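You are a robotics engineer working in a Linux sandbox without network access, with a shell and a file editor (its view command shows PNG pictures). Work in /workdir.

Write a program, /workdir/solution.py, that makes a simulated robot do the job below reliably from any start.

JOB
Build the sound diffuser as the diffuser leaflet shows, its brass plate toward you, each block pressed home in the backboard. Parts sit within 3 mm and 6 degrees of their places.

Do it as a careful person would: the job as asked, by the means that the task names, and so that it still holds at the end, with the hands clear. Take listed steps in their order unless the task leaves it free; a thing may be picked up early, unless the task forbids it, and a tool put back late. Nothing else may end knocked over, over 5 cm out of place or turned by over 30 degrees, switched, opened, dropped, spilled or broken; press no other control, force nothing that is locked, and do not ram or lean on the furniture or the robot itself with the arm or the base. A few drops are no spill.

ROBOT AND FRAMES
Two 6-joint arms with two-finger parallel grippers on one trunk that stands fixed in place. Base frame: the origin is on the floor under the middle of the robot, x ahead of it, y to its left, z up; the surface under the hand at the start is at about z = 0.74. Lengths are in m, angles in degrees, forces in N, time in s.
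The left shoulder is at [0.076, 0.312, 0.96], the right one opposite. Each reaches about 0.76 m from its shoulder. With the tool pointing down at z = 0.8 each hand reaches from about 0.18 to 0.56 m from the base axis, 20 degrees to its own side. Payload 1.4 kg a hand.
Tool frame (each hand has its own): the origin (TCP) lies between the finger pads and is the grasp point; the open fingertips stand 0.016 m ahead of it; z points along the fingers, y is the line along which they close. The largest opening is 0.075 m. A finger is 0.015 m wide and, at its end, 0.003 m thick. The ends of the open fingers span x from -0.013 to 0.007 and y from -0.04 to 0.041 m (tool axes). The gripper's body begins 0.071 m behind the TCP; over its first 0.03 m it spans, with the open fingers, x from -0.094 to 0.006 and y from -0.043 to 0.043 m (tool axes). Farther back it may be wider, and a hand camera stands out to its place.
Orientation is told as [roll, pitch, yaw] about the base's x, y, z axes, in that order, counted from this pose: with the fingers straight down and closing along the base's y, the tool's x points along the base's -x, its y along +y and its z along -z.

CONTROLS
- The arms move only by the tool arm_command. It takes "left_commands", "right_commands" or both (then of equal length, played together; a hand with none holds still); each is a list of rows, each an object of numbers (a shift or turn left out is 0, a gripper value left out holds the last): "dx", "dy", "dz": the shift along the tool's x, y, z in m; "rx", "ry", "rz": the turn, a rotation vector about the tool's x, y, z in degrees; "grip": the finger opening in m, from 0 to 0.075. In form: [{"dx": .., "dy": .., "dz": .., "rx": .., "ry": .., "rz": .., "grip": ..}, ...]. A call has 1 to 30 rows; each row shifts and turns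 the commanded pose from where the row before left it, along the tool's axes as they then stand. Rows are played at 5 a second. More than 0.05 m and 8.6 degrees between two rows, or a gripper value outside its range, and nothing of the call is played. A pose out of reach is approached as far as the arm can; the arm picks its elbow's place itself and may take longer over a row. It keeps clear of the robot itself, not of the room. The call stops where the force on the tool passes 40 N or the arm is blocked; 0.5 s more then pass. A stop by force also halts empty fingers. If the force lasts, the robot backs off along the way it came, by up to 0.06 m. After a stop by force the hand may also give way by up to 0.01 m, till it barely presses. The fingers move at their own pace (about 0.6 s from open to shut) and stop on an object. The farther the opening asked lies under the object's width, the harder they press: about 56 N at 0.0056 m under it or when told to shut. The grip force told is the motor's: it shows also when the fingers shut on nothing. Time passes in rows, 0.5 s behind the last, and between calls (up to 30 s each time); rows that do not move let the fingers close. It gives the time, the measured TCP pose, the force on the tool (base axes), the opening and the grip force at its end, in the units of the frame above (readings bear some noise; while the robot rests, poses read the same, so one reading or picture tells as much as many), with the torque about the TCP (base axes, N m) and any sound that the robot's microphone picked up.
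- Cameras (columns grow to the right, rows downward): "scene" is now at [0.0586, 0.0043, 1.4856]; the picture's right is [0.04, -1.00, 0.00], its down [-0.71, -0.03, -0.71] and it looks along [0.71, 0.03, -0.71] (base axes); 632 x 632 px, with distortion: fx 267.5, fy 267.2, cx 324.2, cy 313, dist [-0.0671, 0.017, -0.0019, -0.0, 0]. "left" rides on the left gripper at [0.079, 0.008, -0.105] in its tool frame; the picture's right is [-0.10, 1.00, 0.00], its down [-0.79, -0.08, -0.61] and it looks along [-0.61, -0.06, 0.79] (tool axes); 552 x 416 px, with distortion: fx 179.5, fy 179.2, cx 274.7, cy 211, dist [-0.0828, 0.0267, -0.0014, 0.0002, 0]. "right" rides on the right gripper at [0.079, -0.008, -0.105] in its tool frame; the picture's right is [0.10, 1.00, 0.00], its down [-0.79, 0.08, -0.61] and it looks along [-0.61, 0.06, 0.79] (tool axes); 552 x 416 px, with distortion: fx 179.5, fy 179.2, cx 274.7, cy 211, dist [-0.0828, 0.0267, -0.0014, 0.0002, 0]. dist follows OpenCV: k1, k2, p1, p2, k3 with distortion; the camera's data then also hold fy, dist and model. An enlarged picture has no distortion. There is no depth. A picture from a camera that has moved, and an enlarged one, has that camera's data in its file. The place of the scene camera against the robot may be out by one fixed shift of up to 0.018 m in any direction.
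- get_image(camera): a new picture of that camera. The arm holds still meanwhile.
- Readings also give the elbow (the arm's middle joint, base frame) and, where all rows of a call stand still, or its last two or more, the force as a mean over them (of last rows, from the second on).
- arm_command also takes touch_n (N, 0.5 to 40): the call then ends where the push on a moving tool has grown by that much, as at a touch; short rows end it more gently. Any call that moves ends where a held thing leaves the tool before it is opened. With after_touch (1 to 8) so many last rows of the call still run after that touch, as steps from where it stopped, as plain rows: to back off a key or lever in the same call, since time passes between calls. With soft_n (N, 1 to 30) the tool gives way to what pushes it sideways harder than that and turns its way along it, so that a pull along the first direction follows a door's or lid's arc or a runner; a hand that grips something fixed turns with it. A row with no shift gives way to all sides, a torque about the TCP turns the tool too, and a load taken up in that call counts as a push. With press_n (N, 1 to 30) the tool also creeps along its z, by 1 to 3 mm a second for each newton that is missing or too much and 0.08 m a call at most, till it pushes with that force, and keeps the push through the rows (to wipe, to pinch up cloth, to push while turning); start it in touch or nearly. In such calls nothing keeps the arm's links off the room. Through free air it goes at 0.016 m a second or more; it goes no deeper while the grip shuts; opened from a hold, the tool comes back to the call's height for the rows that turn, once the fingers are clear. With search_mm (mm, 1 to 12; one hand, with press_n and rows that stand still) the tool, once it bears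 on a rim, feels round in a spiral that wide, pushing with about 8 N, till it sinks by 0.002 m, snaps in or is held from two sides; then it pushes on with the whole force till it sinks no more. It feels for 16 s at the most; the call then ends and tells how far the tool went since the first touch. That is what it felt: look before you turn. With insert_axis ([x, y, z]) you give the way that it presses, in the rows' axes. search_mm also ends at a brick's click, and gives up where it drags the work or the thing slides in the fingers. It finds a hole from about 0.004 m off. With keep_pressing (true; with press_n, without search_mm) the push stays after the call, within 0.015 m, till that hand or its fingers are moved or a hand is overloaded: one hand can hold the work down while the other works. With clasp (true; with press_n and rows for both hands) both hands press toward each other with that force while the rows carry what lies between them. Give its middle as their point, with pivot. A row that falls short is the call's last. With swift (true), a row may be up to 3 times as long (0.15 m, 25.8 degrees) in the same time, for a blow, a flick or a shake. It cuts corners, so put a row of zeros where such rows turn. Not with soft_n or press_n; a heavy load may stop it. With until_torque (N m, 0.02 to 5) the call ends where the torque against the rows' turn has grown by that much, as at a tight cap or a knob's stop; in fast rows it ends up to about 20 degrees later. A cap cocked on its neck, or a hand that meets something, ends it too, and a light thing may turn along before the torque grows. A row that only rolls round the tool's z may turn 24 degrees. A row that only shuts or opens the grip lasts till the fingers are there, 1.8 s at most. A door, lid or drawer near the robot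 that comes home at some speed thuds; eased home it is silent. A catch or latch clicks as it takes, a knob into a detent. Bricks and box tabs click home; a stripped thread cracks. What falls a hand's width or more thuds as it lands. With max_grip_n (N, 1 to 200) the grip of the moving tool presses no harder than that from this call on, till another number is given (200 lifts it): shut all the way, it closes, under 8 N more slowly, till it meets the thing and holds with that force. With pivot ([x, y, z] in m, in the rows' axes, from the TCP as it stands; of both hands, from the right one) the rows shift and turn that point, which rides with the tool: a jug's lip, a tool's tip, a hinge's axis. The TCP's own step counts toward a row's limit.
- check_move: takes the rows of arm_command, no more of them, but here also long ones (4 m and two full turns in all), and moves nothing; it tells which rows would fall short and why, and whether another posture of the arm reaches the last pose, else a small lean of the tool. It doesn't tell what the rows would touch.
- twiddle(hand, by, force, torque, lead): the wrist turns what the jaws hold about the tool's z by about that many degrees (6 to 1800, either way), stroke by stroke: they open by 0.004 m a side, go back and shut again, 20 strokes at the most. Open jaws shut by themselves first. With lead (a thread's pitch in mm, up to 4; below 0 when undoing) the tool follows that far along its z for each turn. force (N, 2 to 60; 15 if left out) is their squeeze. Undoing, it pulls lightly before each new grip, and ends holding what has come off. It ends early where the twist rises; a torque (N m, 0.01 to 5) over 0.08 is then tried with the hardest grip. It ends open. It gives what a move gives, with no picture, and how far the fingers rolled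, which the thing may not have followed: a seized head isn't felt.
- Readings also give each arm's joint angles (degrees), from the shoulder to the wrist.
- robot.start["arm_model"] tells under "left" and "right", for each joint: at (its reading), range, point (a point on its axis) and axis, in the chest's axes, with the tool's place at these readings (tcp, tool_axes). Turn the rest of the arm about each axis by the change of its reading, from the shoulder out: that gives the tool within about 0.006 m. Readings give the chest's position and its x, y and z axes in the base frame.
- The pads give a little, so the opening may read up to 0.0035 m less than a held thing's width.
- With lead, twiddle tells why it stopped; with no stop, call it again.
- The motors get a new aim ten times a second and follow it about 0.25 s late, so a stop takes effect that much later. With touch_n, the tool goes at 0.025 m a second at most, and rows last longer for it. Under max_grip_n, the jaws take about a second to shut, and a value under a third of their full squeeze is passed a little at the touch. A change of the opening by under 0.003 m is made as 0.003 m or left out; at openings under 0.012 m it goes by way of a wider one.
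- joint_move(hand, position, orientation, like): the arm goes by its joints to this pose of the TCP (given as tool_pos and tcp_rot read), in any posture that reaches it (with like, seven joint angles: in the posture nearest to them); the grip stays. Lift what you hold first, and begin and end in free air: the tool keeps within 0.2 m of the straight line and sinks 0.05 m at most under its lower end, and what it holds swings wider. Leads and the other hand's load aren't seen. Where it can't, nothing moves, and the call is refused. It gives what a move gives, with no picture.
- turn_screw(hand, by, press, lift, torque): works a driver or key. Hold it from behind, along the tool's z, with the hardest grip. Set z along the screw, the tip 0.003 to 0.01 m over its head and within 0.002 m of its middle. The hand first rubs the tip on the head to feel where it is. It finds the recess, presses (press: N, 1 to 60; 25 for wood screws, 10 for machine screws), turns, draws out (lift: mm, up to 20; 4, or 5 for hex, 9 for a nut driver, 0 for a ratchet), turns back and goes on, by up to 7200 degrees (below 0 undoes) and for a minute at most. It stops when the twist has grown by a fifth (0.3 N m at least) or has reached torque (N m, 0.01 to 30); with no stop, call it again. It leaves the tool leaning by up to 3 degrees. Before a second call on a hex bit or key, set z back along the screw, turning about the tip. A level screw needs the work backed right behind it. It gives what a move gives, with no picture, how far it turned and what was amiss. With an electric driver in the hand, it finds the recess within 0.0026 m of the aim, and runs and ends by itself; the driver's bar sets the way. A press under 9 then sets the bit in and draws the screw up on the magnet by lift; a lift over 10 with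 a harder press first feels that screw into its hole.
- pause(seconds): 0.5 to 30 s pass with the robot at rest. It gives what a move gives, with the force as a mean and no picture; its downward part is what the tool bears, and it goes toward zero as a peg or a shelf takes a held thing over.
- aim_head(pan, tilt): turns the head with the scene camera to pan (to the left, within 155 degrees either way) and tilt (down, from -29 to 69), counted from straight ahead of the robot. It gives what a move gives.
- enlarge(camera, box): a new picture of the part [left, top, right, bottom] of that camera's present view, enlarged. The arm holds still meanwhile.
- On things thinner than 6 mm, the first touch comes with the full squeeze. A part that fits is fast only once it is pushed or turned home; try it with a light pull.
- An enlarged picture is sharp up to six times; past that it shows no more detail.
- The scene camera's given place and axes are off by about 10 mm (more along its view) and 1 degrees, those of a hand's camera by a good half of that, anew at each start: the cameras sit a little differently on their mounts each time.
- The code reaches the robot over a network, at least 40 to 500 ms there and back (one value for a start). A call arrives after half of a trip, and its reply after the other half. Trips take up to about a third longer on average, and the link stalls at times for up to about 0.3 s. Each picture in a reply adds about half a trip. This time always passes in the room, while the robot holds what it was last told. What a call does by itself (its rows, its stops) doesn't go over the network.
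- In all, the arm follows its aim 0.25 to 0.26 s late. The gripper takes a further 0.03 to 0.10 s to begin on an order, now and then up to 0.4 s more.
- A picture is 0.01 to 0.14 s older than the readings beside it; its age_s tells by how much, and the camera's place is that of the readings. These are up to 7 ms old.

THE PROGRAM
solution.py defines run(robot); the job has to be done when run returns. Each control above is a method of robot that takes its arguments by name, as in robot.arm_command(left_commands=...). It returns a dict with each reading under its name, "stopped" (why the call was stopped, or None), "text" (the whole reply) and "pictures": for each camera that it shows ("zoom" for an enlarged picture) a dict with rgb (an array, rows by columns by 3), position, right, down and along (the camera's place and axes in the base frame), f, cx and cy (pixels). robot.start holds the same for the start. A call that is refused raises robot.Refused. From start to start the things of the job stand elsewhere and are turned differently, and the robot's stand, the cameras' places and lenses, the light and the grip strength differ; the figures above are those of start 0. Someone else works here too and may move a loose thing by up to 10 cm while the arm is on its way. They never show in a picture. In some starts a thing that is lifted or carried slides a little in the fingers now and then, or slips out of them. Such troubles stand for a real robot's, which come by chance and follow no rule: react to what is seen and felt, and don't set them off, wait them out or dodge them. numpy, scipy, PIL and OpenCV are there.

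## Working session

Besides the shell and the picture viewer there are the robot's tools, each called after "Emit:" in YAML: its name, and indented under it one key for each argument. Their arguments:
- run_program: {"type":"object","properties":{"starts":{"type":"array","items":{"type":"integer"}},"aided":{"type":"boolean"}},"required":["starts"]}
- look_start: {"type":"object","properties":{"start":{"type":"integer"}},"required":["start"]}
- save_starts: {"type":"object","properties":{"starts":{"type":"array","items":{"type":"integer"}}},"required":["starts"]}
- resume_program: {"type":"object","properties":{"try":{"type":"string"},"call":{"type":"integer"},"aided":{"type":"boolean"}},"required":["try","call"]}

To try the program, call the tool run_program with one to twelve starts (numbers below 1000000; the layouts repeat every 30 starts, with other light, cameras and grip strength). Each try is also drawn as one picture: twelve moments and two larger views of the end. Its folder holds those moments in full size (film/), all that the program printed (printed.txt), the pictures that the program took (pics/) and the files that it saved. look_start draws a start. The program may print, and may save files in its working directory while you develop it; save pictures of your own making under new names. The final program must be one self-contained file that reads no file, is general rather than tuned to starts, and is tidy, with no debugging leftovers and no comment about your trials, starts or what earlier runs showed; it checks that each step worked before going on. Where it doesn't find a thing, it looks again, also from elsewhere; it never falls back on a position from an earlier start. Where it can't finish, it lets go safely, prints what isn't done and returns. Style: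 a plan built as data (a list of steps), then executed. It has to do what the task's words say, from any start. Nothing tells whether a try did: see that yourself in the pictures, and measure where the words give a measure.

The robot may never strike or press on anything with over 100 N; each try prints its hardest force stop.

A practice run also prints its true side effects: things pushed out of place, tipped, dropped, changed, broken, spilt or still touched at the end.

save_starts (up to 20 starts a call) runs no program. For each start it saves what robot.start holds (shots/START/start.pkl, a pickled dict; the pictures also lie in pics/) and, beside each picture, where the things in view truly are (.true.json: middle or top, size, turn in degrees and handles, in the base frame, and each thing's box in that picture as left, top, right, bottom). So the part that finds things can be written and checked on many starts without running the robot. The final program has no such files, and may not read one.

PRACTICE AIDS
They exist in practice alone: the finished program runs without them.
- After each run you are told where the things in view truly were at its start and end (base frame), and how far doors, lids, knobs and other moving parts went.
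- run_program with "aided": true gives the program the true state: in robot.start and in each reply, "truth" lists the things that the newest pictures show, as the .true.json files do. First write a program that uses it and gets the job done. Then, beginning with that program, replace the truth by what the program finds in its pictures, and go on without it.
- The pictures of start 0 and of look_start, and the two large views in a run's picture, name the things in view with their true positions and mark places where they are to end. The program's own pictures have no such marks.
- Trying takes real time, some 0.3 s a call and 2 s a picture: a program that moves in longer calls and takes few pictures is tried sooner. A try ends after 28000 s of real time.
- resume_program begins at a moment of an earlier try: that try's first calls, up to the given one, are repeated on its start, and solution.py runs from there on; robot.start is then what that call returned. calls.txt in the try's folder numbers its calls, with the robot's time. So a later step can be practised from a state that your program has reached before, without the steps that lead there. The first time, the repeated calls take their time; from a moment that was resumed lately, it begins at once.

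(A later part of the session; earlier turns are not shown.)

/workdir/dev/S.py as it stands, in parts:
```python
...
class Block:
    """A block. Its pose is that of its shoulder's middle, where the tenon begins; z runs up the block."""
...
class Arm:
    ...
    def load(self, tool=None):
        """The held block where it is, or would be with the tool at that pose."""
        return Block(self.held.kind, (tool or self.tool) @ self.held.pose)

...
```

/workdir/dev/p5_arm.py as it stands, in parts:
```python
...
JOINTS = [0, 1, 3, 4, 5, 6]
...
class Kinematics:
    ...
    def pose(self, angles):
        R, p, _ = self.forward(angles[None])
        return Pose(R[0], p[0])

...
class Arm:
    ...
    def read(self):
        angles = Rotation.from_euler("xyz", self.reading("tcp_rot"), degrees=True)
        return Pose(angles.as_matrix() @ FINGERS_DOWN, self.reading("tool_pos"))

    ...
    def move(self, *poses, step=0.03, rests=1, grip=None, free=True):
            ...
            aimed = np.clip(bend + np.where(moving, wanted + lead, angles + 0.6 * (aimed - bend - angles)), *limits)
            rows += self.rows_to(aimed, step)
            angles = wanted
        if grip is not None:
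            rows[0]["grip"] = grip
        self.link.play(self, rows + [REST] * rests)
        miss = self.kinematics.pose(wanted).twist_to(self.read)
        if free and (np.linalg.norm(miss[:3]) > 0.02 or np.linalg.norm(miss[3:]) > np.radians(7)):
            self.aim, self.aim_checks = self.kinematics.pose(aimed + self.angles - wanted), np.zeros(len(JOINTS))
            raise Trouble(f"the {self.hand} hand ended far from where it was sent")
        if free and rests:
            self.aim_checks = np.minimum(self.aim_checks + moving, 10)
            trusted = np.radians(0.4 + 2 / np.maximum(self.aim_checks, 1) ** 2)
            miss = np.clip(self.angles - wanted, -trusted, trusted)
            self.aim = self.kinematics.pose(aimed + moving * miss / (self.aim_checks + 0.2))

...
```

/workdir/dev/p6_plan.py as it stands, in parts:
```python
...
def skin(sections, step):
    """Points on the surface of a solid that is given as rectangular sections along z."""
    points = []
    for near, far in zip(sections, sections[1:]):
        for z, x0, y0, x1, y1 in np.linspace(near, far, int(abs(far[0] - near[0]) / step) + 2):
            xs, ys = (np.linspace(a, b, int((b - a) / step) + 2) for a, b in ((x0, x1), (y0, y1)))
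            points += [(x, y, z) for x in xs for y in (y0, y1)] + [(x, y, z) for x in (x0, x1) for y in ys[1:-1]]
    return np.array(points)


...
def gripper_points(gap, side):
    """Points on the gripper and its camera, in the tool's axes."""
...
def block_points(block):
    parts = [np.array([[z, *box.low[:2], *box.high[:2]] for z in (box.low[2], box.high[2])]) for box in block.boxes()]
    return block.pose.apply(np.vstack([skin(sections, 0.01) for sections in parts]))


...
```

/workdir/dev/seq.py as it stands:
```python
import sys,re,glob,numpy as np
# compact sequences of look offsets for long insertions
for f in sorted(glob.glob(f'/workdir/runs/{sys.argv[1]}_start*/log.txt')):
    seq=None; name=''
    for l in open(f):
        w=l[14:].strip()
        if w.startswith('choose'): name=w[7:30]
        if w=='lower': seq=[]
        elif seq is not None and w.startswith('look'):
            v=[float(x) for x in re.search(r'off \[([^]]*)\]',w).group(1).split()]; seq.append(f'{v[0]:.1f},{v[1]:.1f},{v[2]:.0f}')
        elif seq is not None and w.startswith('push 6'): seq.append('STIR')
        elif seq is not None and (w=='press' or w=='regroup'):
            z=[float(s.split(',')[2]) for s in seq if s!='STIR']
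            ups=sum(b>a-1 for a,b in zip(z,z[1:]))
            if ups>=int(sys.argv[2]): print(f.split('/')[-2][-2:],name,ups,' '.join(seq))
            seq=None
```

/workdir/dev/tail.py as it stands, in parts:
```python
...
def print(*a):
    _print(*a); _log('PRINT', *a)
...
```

View /workdir/runs/032_start43/film.png

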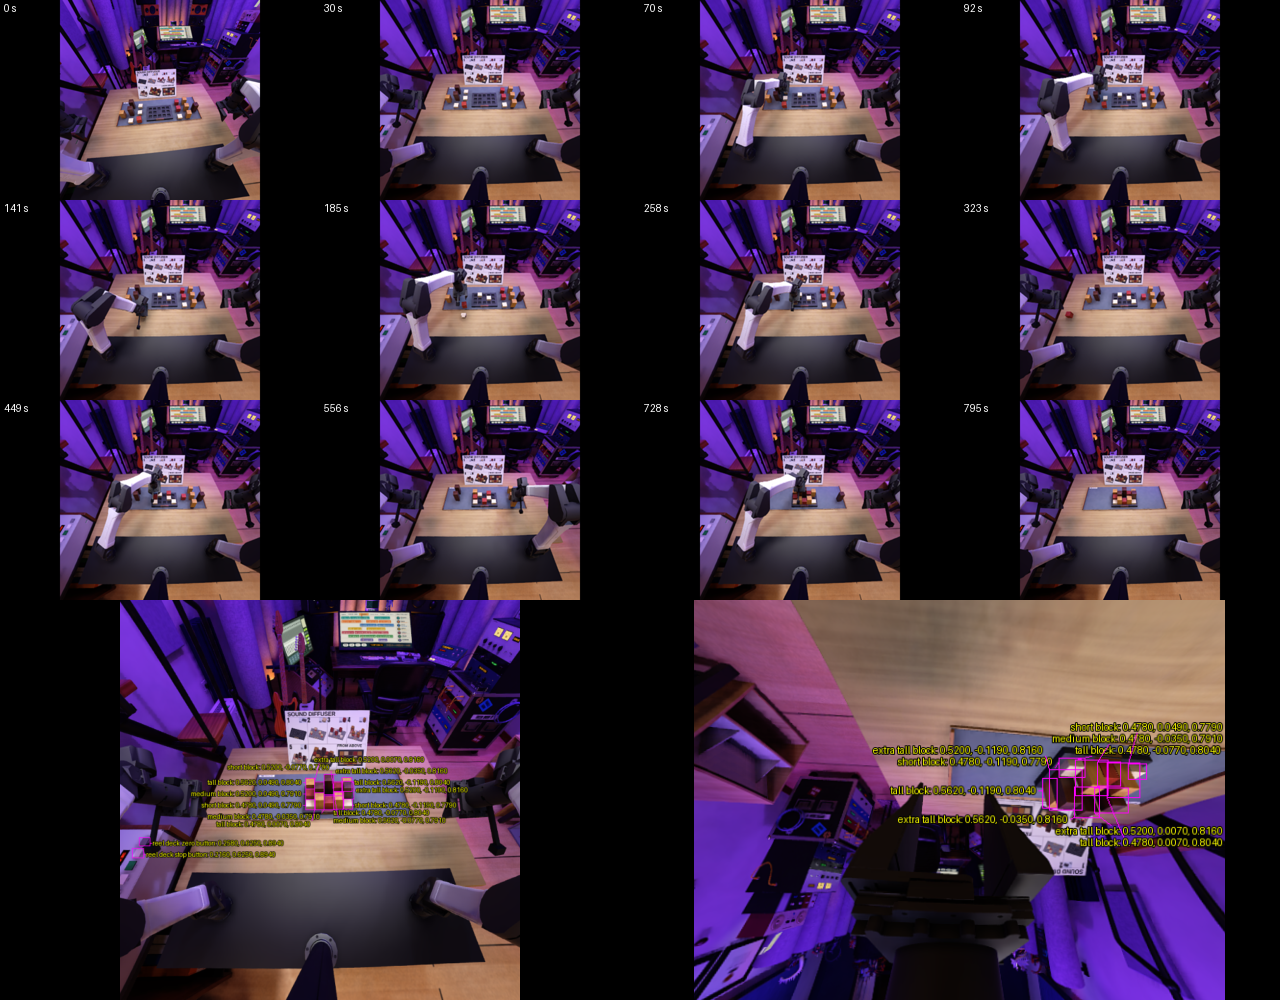

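```bash
cd /workdir; sed -n 66,150p runs/032_start43/log.txt | cut -c1-260
```

```text
[  56   91.9]   look left 0.2s sup 0.92 n 347 err [13.5 11.8  0.4] [-0.   0.1  0.3] low [] 
[  57   94.8]   move left 1 to [533.4 165.1 812.7] miss [1.2 0.2 0. ] F [-0.6  0.5  1.8] gap 0.052 
[  58   94.8]   look left 0.2s sup 0.89 n 347 err [14.4 12.6  1.5] [-0.1 -0.2  0.4] low [] 
[  59   97.0]   move left 1 to [532.8 165.  786. ] miss [0.9 1.2 1.2] F [ 0.5 -0.8  0.6] gap 0.052 
[  60   99.1]   grip 0.0 0.0391 59.5 F [-1.1 -0.2  1.5]
[  60   99.1] lower
[  61  100.6] PRINT Seat the short block of row 3, column 1: the short block has slipped out of the left hand
[  61  100.6] regroup
[  62  101.8]   grip 0.0523 0.0527 0.0 F [-0.6  0.2 -0.7]
[  63  102.8]   move left 1 to [537.5 163.8 858.5] miss [ 0.1 -0.1  0.3] F [-0.3 -0.6 -0.5] gap 0.0527 
[  64  106.2]   move left 5 to [ 300.  400. 1000.] miss [0.  0.8 0.3] F [ 0.5  0.2 -0.4] gap 0.0527 
[  67  106.2]  find_loose 4.0s [('s', 'FALLEN', [582, 165, 770], [1.0, 0.05, 0.0])]
[  67  106.2] survey 4.3s board [531.3 -14.6 772. ] 1.0 [('t', 466, -272, 762, -4), ('e', 537, 240, 762, 6), ('t', 547, -270, 762, 82), ('e', 528, -346, 762, 7), ('e', 617, 242, 762, 3), ('m', 459, 164, 762, 8), ('t', 626, -270, 762, 87), ('m', 544, -196, 762,
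[  67  106.2] search_by_hand
[  68  114.8]   move left 4 to [532.8 165.2 912.4] miss [1.1 0.4 0.3] F [-3.3  1.1 -0.2] gap 0.0736 
[  69  114.8]   look left 0.2s sup 0.91 n 313 err [14.  12.8  2.2] [-0.1 -0.2  0.2] low [] 
[  69  114.8]  find_loose 1.5s [('s', 'FALLEN', [582, 165, 770], [1.0, 0.04, 0.0])]
[  69  114.8] examine 1.8s ('s', 'FALLEN', [582, 165, 770], [1.0, 0.05, 0.0])  -> [('s', 'FALLEN', [582, 165, 770], [1.0, 0.04, 0.0])] 
[  69  114.8] choose ('short', (2, 0)) 1.2s left ('s', 'FALLEN', [582, 165, 770], [1.0, 0.04, 0.0]) yaw 2 slant 25 z [0.42, 0.02, -0.91] tib [-6.3 -0.   9.5] open 0.055999999999999994 cost 11.9 near 0.07
[  69  114.8] pick
[  70  119.5]   move left 1 to [579.2 165.2 897. ] miss [-2.3  2.   0.1] F [-3.3  1.1 -0.9] gap 0.0557 
[  71  119.5]   look left 0.3s sup 0.86 n 317 err [13.2  9.8  1.6] [-0.1 -0.2 -0.1] low [] 
[  72  122.3]   move left 1 to [578.9 165.  815.4] miss [-2.7 -0.5  0.4] F [-1.2 -0.4  0.5] gap 0.0557 
[  73  122.3]   look left 0.2s sup 0.81 n 312 err [14.2 10.1  2.1] [-0.2 -0.2 -0.1] low [] 
[  74  124.7]   move left 1 to [578.1 165.2 777. ] miss [-1.   0.2  0.7] F [0.5 0.7 1. ] gap 0.0557 
[  75  126.4]   grip 0.0 0.0391 59.9 F [-0.6 -0.3  3.3]
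[  75  126.4] put_down
[  75  126.4] place_for 5.4s ('s', 'FALLEN', [369, 162, 760], [1.0, 0.0, 0.0]) yaw 0 slant 25 z [0.42, -0.0, -0.91] cost 8.4
[  76  133.3]   move left 1 to [578.  165.3 822.8] miss [ 5.3 -2.   2.8] F [ 1.3  0.8 -0.5] gap 0.0391 held off [ 3.7 92.8 45.7] rot [-1.3 88.9  1. ] tcp-in-block [-7.7  0.   9.5]
[  77  136.9]   move left 6 to [366.  162.3 792.4] miss [ 1.5  0.9 -1.2] F [0.8 0.3 0.8] gap 0.0391 held off [-128.4   96.7   11.5] rot [ 0.6 90.1 -0.6] tcp-in-block [-7.7  0.   9.5]
[  79  138.9]   move left 1 to [364.9 162.4 777.5] miss [ 0.2  0.4 -0.2] F [0.6 0.9 1.8] gap 0.0391 held off [-129.6   96.2   -2.5] rot [ 0.6 90.1 -1. ] tcp-in-block [-7.8  0.1  8.4]
[  80  140.6]   move left 1 to [364.9 162.4 764.5] miss [-1.4  0.7  3.2] F [0.4 0.  5.1] gap 0.0391 held off [-131.2   96.6  -12.1] rot [ 0.8 90.1 -0.6] tcp-in-block [-7.8  0.1  8.4]
[  81  141.9]   grip 0.06 0.06 0.0 F [-0.2  0.   2.2]
[  81  141.9] put at ('s', 'FALLEN', [369, 162, 760], [1.0, 0.0, 0.0])
[  82  143.0]   move left 1 to [365.3 161.6 772.4] miss [ 0.4 -0.  -1.3] F [ 0.1 -0.1 -2.1] gap 0.06 
[  83  144.9]   move left 1 to [358.7 162.3 910.2] miss [ 1.9 -1.3  0.5] F [-0.4 -0.1 -1.4] gap 0.0741 
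[  84  144.9]   look left 0.2s sup 0.85 n 285 err [15.  11.9  1.5] [ 0.  -0.4  0. ] low [] 
[  84  144.9]  find_loose 1.3s [('s', 'FALLEN', [370, 164, 760], [1.0, -0.01, 0.0])]
[  84  144.9] examine 1.5s ('s', 'FALLEN', [369, 162, 760], [1.0, 0.0, 0.0])  -> [('s', 'FALLEN', [370, 164, 760], [1.0, -0.01, 0.0])] 
[  84  144.9] choose ('short', (2, 0)) 1.3s left ('s', 'FALLEN', [370, 164, 760], [1.0, -0.01, 0.0]) yaw -0 slant 25 z [-0.42, 0.0, -0.91] tib [-6.3  0.  15.5] open 0.055999999999999994 cost 7.9 near 0.07
[  84  144.9] pick
[  85  150.3]   move left 1 to [372.9 163.6 829. ] miss [ 0.2 -0.9 -2.8] F [-1.9  0.9 -0.4] gap 0.0559 
[  86  150.3]   look left 0.2s sup 0.84 n 120 err [17.8 11.6  0.4] [-0.  -1.4 -0. ] low [] 
[  87  152.2]   move left 1 to [373.  163.9 805.4] miss [ 0.9 -2.   0.2] F [0.4 0.3 2.1] gap 0.0559 
[  88  152.2]   look left 0.2s sup 0.80 n 105 err [17.5 11.3  0.5] [ 0.3 -1.1  0.1] low [] 
[  89  154.7] PRINT Seat the short block of row 3, column 1: the left hand ended far from where it was sent
[  89  154.7] regroup
[  90  156.1] PRINT Seat the short block of row 3, column 1: the left hand ended far from where it was sent
[  90  156.1] regroup
[  91  157.1]   move left 1 to [375.6 162.4 831.6] miss [ 0.5 -0.1  0.1] F [ 1.7  0.7 -0.6] gap 0.0559 
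[  92  159.8]   move left 4 to [ 300.  400. 1000.] miss [ 0.8 -0.3  9.8] F [0.6 1.2 1.4] gap 0.0559 
[  93  159.8] survey 0.3s board [531.3 -14.6 772. ] 1.0 [('t', 466, -272, 762, -4), ('e', 537, 241, 762, 4), ('t', 547, -270, 762, 82), ('e', 528, -346, 762, 7), ('e', 616, 242, 762, 4), ('m', 459, 165, 762, 8), ('t', 626, -269, 762, 86), ('m', 545, -196, 762,
[  93  159.8] search_by_hand
[  93  159.8] choose ('short', (2, 0)) 1.3s left ('s', 'FALLEN', [370, 164, 760], [1.0, -0.0, 0.0]) yaw -0 slant 25 z [-0.42, 0.0, -0.91] tib [-6.3  0.  15.5] open 0.055999999999999994 cost 17.9 near 0.07
[  93  159.8] pick
[  94  165.4]   move left 3 to [372.9 163.8 831.3] miss [-0.5 -1.4 -1.2] F [-3.1  1.8  0.2] gap 0.0559 
[  95  165.4]   look left 0.2s sup 0.84 n 120 err [18.4 14.3  0.2] [-0.1 -1.1  0.1] low [] 
[  96  167.3]   move left 1 to [373.2 164.2 805.4] miss [ 2.  -0.3 -0.2] F [0.6 1.1 0.5] gap 0.0559 
[  97  167.3]   look left 0.2s sup 0.77 n 110 err [18.5 12.9  0.8] [ 0.1 -0.5  0.2] low [] 
[  98  169.8] PRINT Seat the short block of row 3, column 1: the left hand ended far from where it was sent
[  98  169.8] regroup
[  99  171.4]   move left 1 to [391.5 160.7 847.7] miss [-12.    1.6 -12.8] F [ 1.  -0.7 -0.5] gap 0.0559 
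[ 100  174.2]   move left 4 to [ 300.  400. 1000.] miss [-0.3  0.2  2.5] F [ 0.8 -0.6  0.8] gap 0.0559 
[ 101  174.2] survey 0.3s board [531.3 -14.6 772. ] 1.0 [('t', 466, -272, 762, -4), ('e', 537, 241, 762, 4), ('t', 547, -270, 762, 82), ('e', 528, -346, 762, 7), ('e', 616, 242, 762, 4), ('m', 458, 165, 762, 9), ('t', 626, -269, 762, 86), ('m', 545, -196, 762,
[ 101  174.2] search_by_hand
[ 101  174.2] choose ('short', (2, 0)) 7.7s left ('m', 458, 165, 762, 9) yaw 9 slant 15 z [0.26, 0.04, -0.97] tib [-1.8 -0.  44.3] open 0.055999999999999994 cost 1.1 near 0.45
[ 101  174.2] pick
[ 102  185.4]   move left 3 to [456.2 164.6 897. ] miss [-5.3  2.  -9.2] F [-2.6  1.9 -0.7] gap 0.0559 
[ 103  185.4]   look left 0.2s sup 0.90 n 353 err [14.2 13.   0.7] [-0.   0.2  0.2] low [] 
[ 104  187.7]   move left 1 to [455.2 163.2 837.7] miss [-7.   1.7 -8.4] F [-0.1  0.5 -0.1] gap 0.0559 
[ 105  187.7]   look left 0.2s sup 0.88 n 302 err [14.4 13.4  0.9] [-0.   0.3  0.3] low [] 
[ 106  189.9]   move left 1 to [455.  163.3 807.3] miss [-4.7  1.4 -5.4] F [-0.2  0.3  0.1] gap 0.0559 
[ 107  191.7]   move left 1 to [455.  163.3 806.3] miss [-4.3  2.9 -5.5] F [ 1.1 -0.5  1. ] gap 0.0559 
[ 108  193.3]   move left 1 to [455.  163.3 806.3] miss [-4.6 -0.5 -4.8] F [-0.7  0.3 -1. ] gap 0.0559 
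[ 109  194.4]   move left 1 to [455.  163.3 806.3] miss [-0.7 -0.8 -2.5] F [ 0.   0.7 -0.8] gap 0.0559 
[ 110  196.1]   grip 0.0 0.0393 60.7 F [-0.8  0.4 -0.3]
[ 110  196.1] put_down
[ 110  196.1] place_for 0.1s ('m', 364, 462, 752, 0) yaw 0 slant 15 z [0.25, 0.0, -0.97] cost 0.2
[ 111  197.2]   move left 1 to [455.  161.6 820. ] miss [-3.3  1.3 -7. ] F [ 0.3 -0.1 -2. ] gap 0.0393 held off [-33.2  95.1  -1. ] rot [0.2 0.8 7.7] tcp-in-block [-2. -0. 42.]
[ 112  201.2]   move left 5 to [361.7 462.3 819. ] miss [-3.1  1.1 -1.6] F [-2.4 -1.4 -1. ] gap 0.0393 held off [-121.4  396.8    3.3] rot [ 0.   1.  -0.9] tcp-in-block [-2. -0. 42.]
[ 114  203.2]   move left 1 to [359.1 462.4 801.8] miss [-2.   0.5 -1.6] F [ 0.7 -1.1  0.1] gap 0.0393 held off [-120.1  396.4  -11.7] rot [ 0.2  0.8 -0.9] tcp-in-block [-4.6  0.1 39.8]
[ 115  205.0]   move left 1 to [359.1 462.4 788.8] miss [-2.5  1.   2.5] F [0.  0.2 3. ] gap 0.0393 held off [-120.6  396.8  -20.5] rot [ 0.1  0.7 -0.8] tcp-in-block [-4.6  0.1 39.8]
[ 116  206.2]   grip 0.06 0.0603 0.1 F [ 1.5 -0.2  0.3]
[ 116  206.2] put at ('m', 364, 462, 752, 0)
[ 117  208.0]   move left 1 to [353.4 462.3 927.5] miss [-0.9  2.5  3.3] F [-0.2  0.3 -1.3] gap 0.0743 
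```

```bash
cd /workdir; sed -n 225,345p runs/032_start43/log.txt | cut -c1-260
```

```text
[ 171  293.5]   move right 4 to [ 618.4 -193.2  897. ] miss [6.5 1.9 6.3] F [-3.1 -0.8  1.3] gap 0.052 
[ 172  293.5]   look right 0.2s sup 0.93 n 196 err [-0.1 21.1 -0.5] [0.2 0.1 0. ] low [] 
[ 173  295.9]   move right 1 to [ 619.5 -193.3  837.7] miss [-2.5  3.1 -1.5] F [ 0.1 -0.3  1.2] gap 0.052 
[ 174  295.9]   look right 0.2s sup 0.92 n 273 err [-0.  20.2 -0.4] [ 0.1 -0.3  0.1] low [] 
[ 175  298.3]   move right 1 to [ 619.3 -193.   803. ] miss [-0.9  3.6  1.7] F [0.8 0.5 0.1] gap 0.052 
[ 176  299.5]   grip 0.0 0.0391 59.6 F [-1.7 -0.4  2.5]
[ 176  299.5] lower
[ 177  300.8]   move right 1 to [ 618.9 -190.5  818.3] miss [-1.6 -0.6 -5.3] F [-0.4 -0.2 -1.4] gap 0.0391 held off [ 46.2 -94.5  -1.3] rot [-0.1  0.6 -6.4] tcp-in-block [-5.7  0.  42.3]
[ 178  303.7]   move right 4 to [568.3 -56.  865. ] miss [ 0.1 -1.   1.1] F [-3.4 -1.3 -0.4] gap 0.0391 held off [ 0.1 -1.  51.8] rot [-0.1 -0.1 -0.1] tcp-in-block [-5.7  0.  42.3]
[ 179  303.7]   look right 0.3s sup 0.89 n 312 err [-0.1 15.9 -0.8] [-0.2 -0.5 -0.1] low [] held off [-0.7 -3.4 50.6] rot [-0.9 -0.5 -0.1] tcp-in-block [-6.   0.1 42. ]
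[ 180  305.9]   move right 1 to [568.7 -55.8 844. ] miss [-0.4 -1.6 -0.1] F [ 0.4 -0.3 -0.6] gap 0.0391 held off [-0.  -1.8 29.8] rot [-0.2  0.4 -0.2] tcp-in-block [-6.   0.1 42. ]
[ 181  305.9]   look right 0.3s sup 0.89 n 325 err [-0.9 17.4 -0.4] [-0.3 -0.4  0.1] low [] held off [-0.9  0.5 30.1] rot [-0.4  0.4  0. ] tcp-in-block [-5.9  0.1 42. ]
[ 182  308.4]   move right 1 to [568.8 -55.9 831. ] miss [-0.5  1.4  2.1] F [-0.1  0.4  0.6] gap 0.0391 held off [ 0.3  1.4 19.1] rot [ 0.  -0.1  0.1] tcp-in-block [-5.9  0.1 42. ]
[ 183  308.4]   look right 0.3s sup 0.88 n 325 err [-0.6 17.8 -0.3] [-0.3 -0.5  0.1] low [] held off [ 0.4  1.5 19.2] rot [-0.1 -0.2  0.1] tcp-in-block [-5.8  0.  42.1]
[ 184  310.8]   move right 1 to [566.9 -56.  818.1] miss [0.8 0.6 1.8] F [0.1 0.3 0.8] gap 0.0391 held off [-0.4  0.5  5.8] rot [-0.1 -0.1  0.1] tcp-in-block [-5.8  0.  42.1]
[ 185  310.8]   look right 0.3s sup 0.88 n 342 err [-0.5 17.5 -0.4] [-0.2 -0.4  0.1] low [] held off [-0.6  0.5  6. ] rot [ 0.2 -0.1 -0.1] tcp-in-block [-5.6 -0.  42. ]
[ 185  310.8] press
[ 186  314.6]    !! arm_command ['heard: snap'] 
[ 186  314.6]   push 4 [ 0.4  0.2 -4. ] F [-2.5  0.1  6.8] T [ 0.3 -1.5  0. ] held off [-1.2  1.  -0.6] rot [ 0.1 -0.   0.1] tcp-in-block [-5.6 -0.  42. ]
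[ 187  315.8]   push 1 [0. 0. 0.] F [-2.  -0.7  1.2] T [ 0.6 -1.8  0.9] held off [-0.1  1.2  0.5] rot [ 0.3 -0.2  0.1] tcp-in-block [-5.6 -0.  42. ]
[ 188  317.0]   grip 0.052 0.0522 0.1 F [-1.1  0.4  0.1]
[ 188  317.0] choose ('medium', (1, 0)) 0.3s left ('m', 361, 463, 752, 0) yaw 0 slant 20 z [0.34, 0.0, -0.94] tib [-5.  0. 40.] open 0.052 cost -0.8 near None
[ 188  317.0] pick
[ 189  318.6]   move right 1 to [568.3 -54.8 854.4] miss [4.9 1.6 3.4] F [ 0.2 -0.7 -1.6] gap 0.0522 
[ 190  322.8]   move right 7 to [ 300. -400. 1000.] miss [ 0.4 -0.7 -0.3] F [ 0.   0.4 -0.8] gap 0.0522 
[ 191  324.6]   move left 1 to [355.7 462.5 897. ] miss [-6.7 -7.2 -6.2] F [-0.6 -0.7  0.2] gap 0.052 
[ 192  324.6]   look left 0.2s sup 0.90 n 135 err [14.  12.6 -0.8] [-0.4 -0.1 -0. ] low [] 
[ 193  326.9]   move left 1 to [355.7 462.5 827.7] miss [-1.9  0.6 -0.3] F [ 0.9 -0.5  1.1] gap 0.052 
[ 194  326.9]   look left 0.2s sup 0.91 n 113 err [13.2 12.  -1. ] [-0.2 -0.7 -0. ] low [] 
[ 195  329.2]   move left 1 to [355.1 462.9 793. ] miss [-2.8 -1.   0.1] F [ 0.6 -0.9  0.2] gap 0.052 
[ 196  330.9]   grip 0.0 0.0391 60.2 F [-0.2 -0.9  2.6]
[ 196  330.9] lower
[ 197  332.1]   move left 1 to [352.6 461.5 806.8] miss [ 0.6  0.6 -2.5] F [ 0.  -0.7 -1.9] gap 0.0391 held off [-120.7  395.4   -8.5] rot [-0.3  0.2 -0.5] tcp-in-block [-7.6 -0.  40.8]
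[ 198  336.8]   move left 5 to [522.3  69.3 863.5] miss [ 0.3 -2.8  2.1] F [-3.2  1.5 -1.3] gap 0.0389 held off [ 0.4 -3.  52.8] rot [-0.2 -0.2 -0.6] tcp-in-block [-7.6 -0.  40.8]
[ 199  336.8]     LOAD 0.88 tib change [ 4.  -0.1 21.4] [-0.4  1.6  0.2]
[ 199  336.8]   look left 0.3s sup 0.83 n 429 err [14.6 12.4 -0.5] [ 0.1 -0.2  0.2] low [] held off [-6.8 -1.1 31.2] rot [ 0.7  1.8 -0.5] tcp-in-block [-3.6 -0.1 62.1]
[ 199  336.8] PRINT Seat the medium block of row 2, column 1: the medium block has slid too far in the fingers
[ 199  336.8] regroup
[ 200  338.7]   move left 1 to [521.4  67.4 884.9] miss [ 4.1 -1.4  5.4] F [-1.7  0.8 -1.5] gap 0.0389 held off [-1.7 -3.1 56.1] rot [ 0.1  0.8 -0.4] tcp-in-block [-3.6 -0.1 62.1]
[ 201  343.7]   move left 5 to [ 300.  400. 1000.] miss [ 1.5 -1.1  1.3] F [-0.2 -0.4 -2.6] gap 0.0389 held off [-173.5  334.2  167.5] rot [ 0.8 -3.4 -0.8] tcp-in-block [-3.6 -0.1 62.1]
[ 202  343.7] survey 0.2s board [531.5 -14.8 772. ] 0.9 [('t', 466, -272, 762, -3), ('e', 537, 241, 762, 5), ('t', 545, -270, 762, 83), ('e', 528, -346, 762, 6), ('e', 618, 243, 762, 2), ('t', 626, -269, 762, 87), ('m', 544, -195, 762, -1), ('t', 516, 316, 762
[ 202  343.7] search_by_hand
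[ 202  343.7] put_down
[ 202  343.7] place_for 0.2s ('m', 371, 42, 752, 0) yaw 0 slant 21 z [0.36, -0.01, -0.93] cost 0.4
[ 203  349.2]   move left 4 to [367.5  42.3 839.1] miss [-1.5 -1.1 -1.9] F [-0.8  1.6 -0.4] gap 0.0389 held off [-118.7   16.4    3.1] rot [-0.2 -0.3 -1.3] tcp-in-block [-3.6 -0.1 62.1]
[ 205  351.4]   move left 1 to [366.4  42.6 824.8] miss [-1.4  2.3 -1.6] F [-0.1  0.3  0.8] gap 0.0389 held off [-119.    20.   -11.7] rot [-0.1  0.2 -0.9] tcp-in-block [-4.7  0.2 62.8]
[ 206  353.2]   move left 1 to [366.4  42.6 811.8] miss [-1.3  0.8  3.5] F [-0.3  0.1  4.1] gap 0.0389 held off [-118.9   18.5  -19.5] rot [-0.1  0.1 -1. ] tcp-in-block [-4.7  0.2 62.8]
[ 207  354.8]   grip 0.06 0.0598 0.0 F [-0.2  0.4  0.5]
[ 207  354.8] put at ('m', 371, 42, 752, 0)
[ 208  356.6]   move left 1 to [360.8  42.4 927.5] miss [-0.4 -0.8  3. ] F [-0.4 -0.4 -2.4] gap 0.0738 
[ 209  356.6]   look left 0.2s sup 0.87 n 317 err [13.7 11.8 -1.1] [ 0.4 -0.3  0.1] low [] 
[ 209  356.6]  find_loose 1.3s [('m', 372, 44, 752, 0)]
[ 209  356.6] examine 1.5s ('m', 371, 42, 752, 0)  -> [('m', 372, 44, 752, 0)] 
[ 209  356.6] choose ('medium', (1, 0)) 0.3s left ('m', 372, 44, 752, 0) yaw -0 slant 20 z [0.34, -0.0, -0.94] tib [-5.  0. 40.] open 0.052 cost -0.8 near None
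[ 209  356.6] pick
[ 210  360.2]   move left 1 to [367.   44.3 897. ] miss [-3.   2.2 -1. ] F [ 1.8 -1.3  1.3] gap 0.0517 
[ 211  360.2]   look left 0.2s sup 0.85 n 384 err [14.2 14.2 -1.5] [0.3 0.2 0.2] low [] 
[ 212  362.7]   move left 1 to [367.2  44.3 827.7] miss [-1.   2.4  0.1] F [ 0.2 -0.9  0.1] gap 0.0517 
[ 213  362.7]   look left 0.2s sup 0.85 n 305 err [15.9 14.  -0.7] [ 0.2 -0.1  0.3] low [] 
[ 214  365.1]   move left 1 to [368.1  44.5 793. ] miss [-0.9  0.9  0.7] F [ 1.  -1.   2.1] gap 0.0517 
[ 215  366.8]   grip 0.0 0.0391 59.8 F [ 0.4 -0.7  5.3]
[ 215  366.8] lower
[ 216  368.0]   move left 1 to [367.8  44.6 807.8] miss [-0.1  0.6 -3.8] F [ 0.7  0.1 -1.4] gap 0.0391 held off [-115.9   20.5   -9.8] rot [-0.   0.5 -1.3] tcp-in-block [-5.3  0.  41.8]
[ 217  370.0]    !! arm_command [] stopped in row 5: the held thing left the tool; the commande
[ 217  370.0] PRINT Seat the medium block of row 2, column 1: the medium block has slipped out of the left hand
[ 217  370.0] regroup
[ 218  371.4]   grip 0.052 0.0522 0.0 F [ 0.1 -0.3 -0.2]
[ 219  375.0]   move left 5 to [ 300.  400. 1000.] miss [-3.2 -1.4 -0.9] F [ 0.2 -0.8 -0.4] gap 0.0522 
[ 222  375.0]  find_loose 3.6s [('m', 'FALLEN', [360, 43, 760], [-0.99, 0.1, -0.0])]
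[ 222  375.0] survey 3.9s board [531.6 -14.7 772. ] 0.9 [('t', 466, -272, 762, -3), ('e', 539, 241, 762, 4), ('t', 546, -271, 762, 83), ('e', 527, -346, 762, 7), ('e', 617, 243, 762, 2), ('t', 627, -268, 762, 87), ('m', 545, -195, 762, -1), ('t', 517, 316, 762
[ 222  375.0] search_by_hand
[ 223  383.4]   move left 4 to [350.2  42.5 910.2] miss [-3.4  1.1  1.3] F [-1.1  1.3  0.4] gap 0.0743 
[ 224  383.4]   look left 0.2s sup 0.86 n 279 err [15.9 13.8 -0.1] [ 0.3 -0.2  0.2] low [] 
[ 224  383.4]  find_loose 1.2s [('m', 'FALLEN', [361, 42, 760], [-1.0, 0.1, -0.0])]
[ 224  383.4] examine 1.5s ('m', 'FALLEN', [360, 43, 760], [-0.99, 0.1, -0.0])  -> [('m', 'FALLEN', [361, 42, 760], [-1.0, 0.1, -0.0])] 
[ 224  383.4] choose ('medium', (1, 0)) 4.2s left ('m', 'FALLEN', [361, 42, 760], [-1.0, 0.1, -0.0]) yaw -6 slant 45 z [0.7, -0.07, -0.71] tib [ 4.9  0.  29.9] open 0.055999999999999994 cost 6.1 near 0.07
[ 224  383.4] pick
[ 225  391.7]   move left 1 to [355.6  42.8 897. ] miss [-3.1  1.4 -2.1] F [ 1.4 -1.8 -0.2] gap 0.0564 
[ 226  391.7]   look left 0.2s sup 0.84 n 429 err [14.9 14.3 -2.7] [0.2 0.2 0.3] low [] 
[ 227  394.4]   move left 1 to [356.6  42.6 805.4] miss [-0.9  0.7 -1.2] F [-0.3 -1.6  0.6] gap 0.0564 
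[ 228  394.4]   look left 0.2s sup 0.83 n 339 err [15.9 14.5 -2. ] [ 0.1 -0.2  0.1] low [] 
[ 229  396.8]   move left 1 to [356.3  43.2 765.6] miss [1.2 0.  0.2] F [0.7 0.2 1.1] gap 0.0564 
[ 230  398.5]   grip 0.0 0.0391 59.9 F [-0.5 -0.3  2.7]
[ 230  398.5] put_down
[ 230  398.5] place_for 0.1s ('m', 370, 102, 752, 60) yaw 60 slant 38 z [-0.31, -0.54, -0.79] cost 4.0
[ 231  400.4]   move left 1 to [358.   42.7 861.9] miss [ 4.8 -6.2  5.9] F [ 1.1 -0.1 -0.5] gap 0.0391 held off [-97.7   8.7  90.4] rot [ -6.3 -91.3  -3.7] tcp-in-block [ 6.1  0.  28.2]
[ 232  404.6]   move left 3 to [370.8 103.6 807.3] miss [ 1.4 -0.4  0.6] F [-1.5  1.2 -0.6] gap 0.0391 held off [-116.7   34.5    7.1] rot [ 3.8 -6.8 58.6] tcp-in-block [ 6.1  0.  28.2]
[ 234  406.8]   move left 1 to [371.1 104.1 792.2] miss [ 4.2 -0.6  2.4] F [ 0.6  0.1 -0.4] gap 0.0391 held off [-113.5   33.8   -6.1] rot [ 2.7 -6.9 59. ] tcp-in-block [ 6.7  0.  28.1]
[ 235  408.6]   move left 1 to [371.1 104.1 779.2] miss [10.7 -3.   9.5] F [-0.9  0.   0.6] gap 0.0391 held off [-105.8   31.   -11.9] rot [ 0.9 -8.8 59. ] tcp-in-block [ 6.7  0.  28.1]
[ 236  409.8]   grip 0.06 0.0603 0.1 F [-1.9 -0.9  1.8]
[ 236  409.8] put at ('m', 370, 102, 752, 60)
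[ 237  411.4]   move left 1 to [382.  100.5 837.8] miss [ 2.4 -0.2  0.5] F [-0.5 -0.5 -0.5] gap 0.0603 
[ 238  414.9]   move left 3 to [359.8 102.4 927.5] miss [ 1.2 -0.5 -0.3] F [ 1.4 -0.8  1.6] gap 0.0743 
[ 239  414.9]   look left 0.2s sup 0.86 n 272 err [15.2 13.4 -0.4] [ 0.1 -0.   0.4] low [] 
[ 239  414.9]  find_loose 1.2s [('m', 393, 98, 752, 58)]
[ 239  414.9] examine 1.4s ('m', 370, 102, 752, 60)  -> [('m', 393, 98, 752, 58)] 
[ 239  414.9] choose ('medium', (1, 0)) 0.2s left ('m', 393, 98, 752, 58) yaw -32 slant 20 z [0.29, -0.18, -0.94] tib [-5.  0. 40.] open 0.052 cost 0.5 near None
[ 239  414.9] pick
[ 240  418.9]   move left 1 to [388.4 101.1 897. ] miss [-0.4 -0.8  0.1] F [ 2.1 -1.9  0.6] gap 0.0522 
[ 241  418.9]   look left 0.2s sup 0.87 n 307 err [15.  13.2 -1.5] [ 0.2 -0.1  0.2] low [] 
[ 242  421.4]   move left 1 to [388.7 100.5 827.7] miss [-0.1  0.2 -0.7] F [ 1.1 -0.5  1.9] gap 0.0522 
[ 243  421.4]   look left 0.2s sup 0.85 n 193 err [15.5 13.2 -0.8] [ 0.1 -0.4  0.1] low [] 
[ 244  423.8]   move left 1 to [388.9 100.5 793. ] miss [1.4 0.  0.8] F [-0.2  0.1 -0.4] gap 0.0522 
[ 245  425.6]   grip 0.0 0.0391 59.5 F [ 0.8 -0.2  4.3]
[ 245  425.6] lower
[ 246  426.7]   move left 1 to [390.7 100.4 807.7] miss [ 0.2  0.4 -0.3] F [-0.5 -0.5 -2.7] gap 0.0391 held off [-93.7  32.1  -6.3] rot [  0.2  -0.2 -32.5] tcp-in-block [-3.4  0.  41.7]
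[ 247  429.3]   move left 5 to [526.7  69.2 864.4] miss [ 1.9 -1.1  1. ] F [-2.3  2.3 -0.9] gap 0.0391 held off [ 2.4 -1.2 51.7] rot [-0.1 -0.7 -0.4] tcp-in-block [-3.4  0.  41.7]
[ 248  429.3]   look left 0.3s sup 0.85 n 402 err [14.4 10.6 -1.1] [ 0.1 -0.4 -0. ] low [] held off [-1.  -2.8 50.7] rot [-0.   0.2 -0.5] tcp-in-block [-2.6  0.  42.5]
[ 249  431.5]   move left 1 to [528.2  69.8 844.5] miss [ 0.4 -0.6  0.9] F [0.1 0.8 1.3] gap 0.0391 held off [ 1.2 -0.  30.9] rot [-0.1 -0.1 -0. ] tcp-in-block [-2.6  0.  42.5]
[ 250  431.5]   look left 0.3s sup 0.85 n 388 err [14.2 11.1 -0.8] [ 0.1 -0.2  0.1] low [] held off [ 1.7 -0.5 31.3] rot [-0.4  0.4  0. ] tcp-in-block [-2.6 -0.  42.5]
[ 251  433.9]   move left 1 to [528.2  69.8 831.5] miss [ 0.8 -2.5  3.8] F [-0.5 -0.2  0.9] gap 0.0391 held off [ 1.7 -2.1 20.9] rot [-0.3 -0.3 -0.1] tcp-in-block [-2.6 -0.  42.5]
[ 252  433.9]   look left 0.3s sup 0.84 n 366 err [15.6 13.4 -0.8] [ 0.  -0.2  0.4] low [] held off [ 4.3  0.4 20.9] rot [-0.3 -0.4  0.2] tcp-in-block [-3.1 -0.  42.7]
[ 253  436.6]   move left 1 to [531.1  69.9 842.7] miss [2.5 0.3 5. ] F [-0.9  0.7 -2. ] gap 0.0391 held off [ 7.1  0.6 33. ] rot [-0.5 -0.7  0.4] tcp-in-block [-3.1 -0.  42.7]
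[ 254  438.6]   move left 1 to [525.8  69.1 831.7] miss [ 1.9 -1.3  1.1] F [ 2.6 -1.  -0.1] gap 0.0391 held off [ 0.7 -1.4 18.1] rot [-0.1 -0.3 -0.1] tcp-in-block [-3.1 -0.  42.7]
[ 255  438.6]   look left 0.3s sup 0.82 n 381 err [15.8 14.1 -1.7] [ 0.1 -0.   0.5] low [] held off [ 0.1  0.3 16.3] rot [-0.   0.3  0.2] tcp-in-block [-2.7  0.  42.6]
[ 256  441.7]   move left 1 to [526.2  69.2 818.6] miss [0.1 0.2 0.3] F [ 0.7 -0.3  2. ] gap 0.0391 held off [-1.1  0.2  4.3] rot [-0.  -0.1  0.1] tcp-in-block [-2.7  0.  42.6]
[ 257  441.7]   look left 0.3s sup 0.81 n 374 err [16.  14.1 -0.7] [0.  0.1 0.5] low [] held off [-0.9 -0.   5.7] rot [-0.1  0.1  0.1] tcp-in-block [-2.3  0.  42.4]
[ 257  441.7] press
[ 258  445.3]    !! arm_command ['heard: snap'] 
[ 258  445.3]   push 4 [ 0.4 -0.2 -4. ] F [ 0.2 -0.5  6.1] T [-0.3  2.6  0.5] held off [-0.8  1.4 -1.7] rot [-0.1  0.2  0.2] tcp-in-block [-2.3  0.  42.4]
[ 259  446.4]   push 1 [0. 0. 0.] F [-2.1  1.   1.6] T [-0.3  1.4  1.2] held off [ 0.6  2.5 -0.1] rot [-0.1 -0.   0.4] tcp-in-block [-2.3  0.  42.4]
```

```bash
cd /workdir/runs/032_start43; ls; sed -n 85,101p calls.txt | cut -c1-400; python3 - <<'E'
import pickle,numpy as np
np.set_printoptions(precision=1,suppress=True,linewidth=200)
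M=pickle.load(open('moves.pkl','rb'))
for m in M:
    if 82<=m['n']<=103: print(m['n'],m['hand'],np.degrees(m['before']),np.degrees(m['after']),np.degrees(m['aimed']),m['miss']*1e3)
s=pickle.load(open('/workdir/shots/0/start.pkl','rb')) if __import__('os').path.exists('/workdir/shots/0/start.pkl') else None
print(s['arm_model']['left']['range'])
E
```

```text
calls.txt
film
film.png
log.txt
looks.pkl
moves.pkl
pics
printed.txt
solution.py
85 150.3 s arm_command
86 150.6 s enlarge
87 152.2 s arm_command
88 152.6 s enlarge
89 154.7 s arm_command
90 156.1 s arm_command
91 157.1 s arm_command
92 159.8 s arm_command
93 160.1 s enlarge
94 165.4 s arm_command
95 165.7 s enlarge
96 167.3 s arm_command
97 167.6 s enlarge
98 169.8 s arm_command
99 171.4 s arm_command
100 174.2 s arm_command
101 174.4 s enlarge
82 left [ 30.9  21.8 135.   -2.6 101.2  27.1] [ 30.8  20.7 134.9  -1.6 101.2  27. ] [ 31.   19.4 133.7   0.  101.5  27.3] [ 0.4 -0.  -1.3]
83 left [ 30.8  20.7 134.9  -1.6 101.2  27. ] [ 27.3  11.8 106.2  48.6  93.   25.6] [ 26.9  11.3 104.6  50.8  92.4  24.9] [ 1.9 -1.3  0.5]
85 left [ 27.3  11.9 106.1  49.5  92.8  25.5] [20.8 52.4 72.7 75.2 80.3 17.4] [20.4 53.2 71.7 76.8 79.8 16.7] [ 0.2 -0.9 -2.8]
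87 left [20.8 52.5 72.6 75.7 80.3 17.2] [20.8 54.7 73.8 72.7 79.9 17.2] [20.3 56.  74.1 72.3 79.3 16.9] [ 0.9 -2.   0.2]
91 left [20.3 54.5 72.3 75.  79.3 16.9] [20.3 53.5 70.5 78.2 79.3 16.9] [20.2 51.9 70.7 78.4 79.1 16.7] [ 0.5 -0.1  0.1]
92 left [20.3 53.5 70.5 78.2 79.3 16.9] [-23.  -19.5 114.6  58.2  79.3 -22.1] [-23.4 -20.3 115.7  57.   78.6 -22.8] [ 0.8 -0.3  9.8]
94 left [-23.  -19.5 114.6  58.2  79.3 -22.1] [20.9 51.7 73.  75.5 80.1 16.9] [21.  52.7 72.1 76.9 79.6 17.8] [-0.5 -1.4 -1.2]
96 left [20.9 51.7 73.  76.  80.1 17. ] [20.8 55.2 73.3 73.1 79.7 17.2] [20.5 56.  74.1 72.1 79.2 18. ] [ 2.  -0.3 -0.2]
99 left [20.2 56.5 75.2 64.7 80.1 17.4] [20.5 53.2 70.1 78.1 79.7 17.5] [20.1 48.6 70.1 76.8 79.9 17.6] [-12.    1.6 -12.8]
100 left [20.5 53.2 70.1 78.1 79.7 17.5] [-21.1 -15.8 112.7  61.   82.4 -21.7] [-21.9 -18.2 115.4  58.   79.8 -22.5] [-0.3  0.2  2.5]
102 left [-21.1 -15.8 112.7  61.   82.4 -21.7] [21.9 29.5 87.  50.2 95.9 28. ] [22.1 29.4 86.1 50.3 96.5 29. ] [-5.3  2.  -9.2]
[[-148.0, 173.0], [-88.0, 118.0], [0.0, 0.0], [2.0, 175.0], [-88.0, 88.0], [2.0, 178.0], [-118.0, 118.0]]
```

```bash
cd /workdir/dev; python3 - <<'E'
def rep(f,a,b):
    s=open(f).read(); assert s.count(a)==1,(f,a); open(f,'w').write(s.replace(a,b))
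rep('p6_plan.py','''    """Points on the surface of a solid that is given as rectangular sections along z."""''',
 '''    """Points on the first face and the sides of a solid that is given as rectangular sections along z."""''')
rep('p6_plan.py','''            points += [(x, y, z) for x in xs for y in (y0, y1)] + [(x, y, z) for x in (x0, x1) for y in ys[1:-1]]
''','''            points += [(x, y, z) for x in xs for y in ys if z == sections[0, 0] or x in (x0, x1) or y in (y0, y1)]
''')
rep('p5_arm.py','''            self.aim, self.aim_checks = self.kinematics.pose(aimed + self.angles - wanted), np.zeros(len(JOINTS))
''','''            if not self.aim_checks.any():
                self.aim = self.kinematics.pose(aimed + self.angles - wanted)
            self.aim_checks = np.zeros(len(JOINTS))
''')
E
./build.sh; cd ..; python3 - <<'E'
import sys; sys.path.insert(0,'dev'); import S, numpy as np
print(len(S.gripper_points(0.052,1)), len(S.block_points(S.Block('tall',S.IDENTITY))))
import importlib.util
src=''.join(open(f'dev/v031/{f}').read() for f in sorted(__import__('os').listdir('dev/v031')))
import types; m=types.ModuleType('o'); sys.modules['o']=m; exec(src,m.__dict__)
print(len(m.gripper_points(0.052,1)), len(m.block_points(m.Block('tall',m.IDENTITY))))
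E
python3 dev/seq.py 032 2 | cut -c1-250 | head -60
```

```text
1664 193
1638 180
37 ('extra tall', (0, 2))  2 -4.9,-0.9,72 -2.3,-0.5,57 0.1,4.0,41 1.0,3.7,26 -1.7,1.2,26 -0.9,-0.5,28 0.9,-2.5,18 STIR -1.5,-0.4,1
39 ('tall', (0, 4)) 0.3s r 2 0.0,2.4,73 -2.1,2.9,53 -0.6,0.4,54 0.4,0.0,45 1.4,0.1,30 1.8,1.0,19 0.9,0.3,19 0.2,-0.0,7
39 ('extra tall', (0, 2))  2 -3.8,2.2,72 -5.4,-0.3,49 -0.6,0.3,56 -0.9,1.4,37 -1.8,2.1,25 0.8,-2.1,30 1.2,-2.4,18 STIR -1.0,-0.3,1
41 ('extra tall', (0, 2))  2 -3.1,-2.9,74 -5.2,0.8,47 -1.9,0.5,54 -0.7,0.7,42 -0.0,0.1,30 0.9,-1.6,19 -0.4,-0.3,8 -1.1,1.9,17 STIR -1.6,-0.2,2
43 ('tall', (0, 0)) 0.4s l 3 -3.1,-4.9,79 -2.9,-3.9,53 0.4,-0.4,55 1.2,-0.4,41 -1.3,1.5,27 1.0,-1.2,21 -0.3,-0.2,10 0.2,0.6,20 -0.8,-0.0,8 -0.7,0.3,16 STIR -0.8,0.0,2
43 ('extra tall', (1, 1))  2 -5.1,-2.2,128 -4.7,-0.2,102 -0.4,0.7,105 2.0,-0.1,91 2.3,-0.4,80 1.8,-1.3,70 1.2,-1.0,54 1.0,-1.0,43 -0.3,-0.4,30 0.3,-0.9,25 -1.2,-2.9,32 -1.6,-1.8,21 STIR -2.8,-0.6,2
44 ('medium', (1, 0)) 0.2s 4 2.9,-1.3,52 0.8,-1.5,32 2.0,-1.8,24 3.1,-1.4,30 2.6,0.4,18 1.4,1.0,18 STIR 2.1,-1.6,12 4.3,-2.4,25 3.0,0.2,32 3.5,-0.0,18 0.6,1.6,14 -1.2,0.5,4
45 ('medium', (1, 0)) 0.3s 2 -0.3,0.1,52 0.9,-0.9,31 0.3,-1.4,22 3.0,-1.6,29 1.8,0.1,21 0.3,1.1,16 STIR 2.3,0.6,12 1.0,-0.6,19 STIR -1.9,0.0,2
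46 ('extra tall', (1, 4))  2 -4.4,4.2,100 -5.3,2.5,75 -3.8,1.1,81 -3.2,0.6,67 -2.1,1.0,55 -3.9,0.6,40 -1.1,1.5,30 -2.5,0.8,25 -0.3,0.7,30 0.8,-1.7,18 STIR 0.4,0.2,1
```

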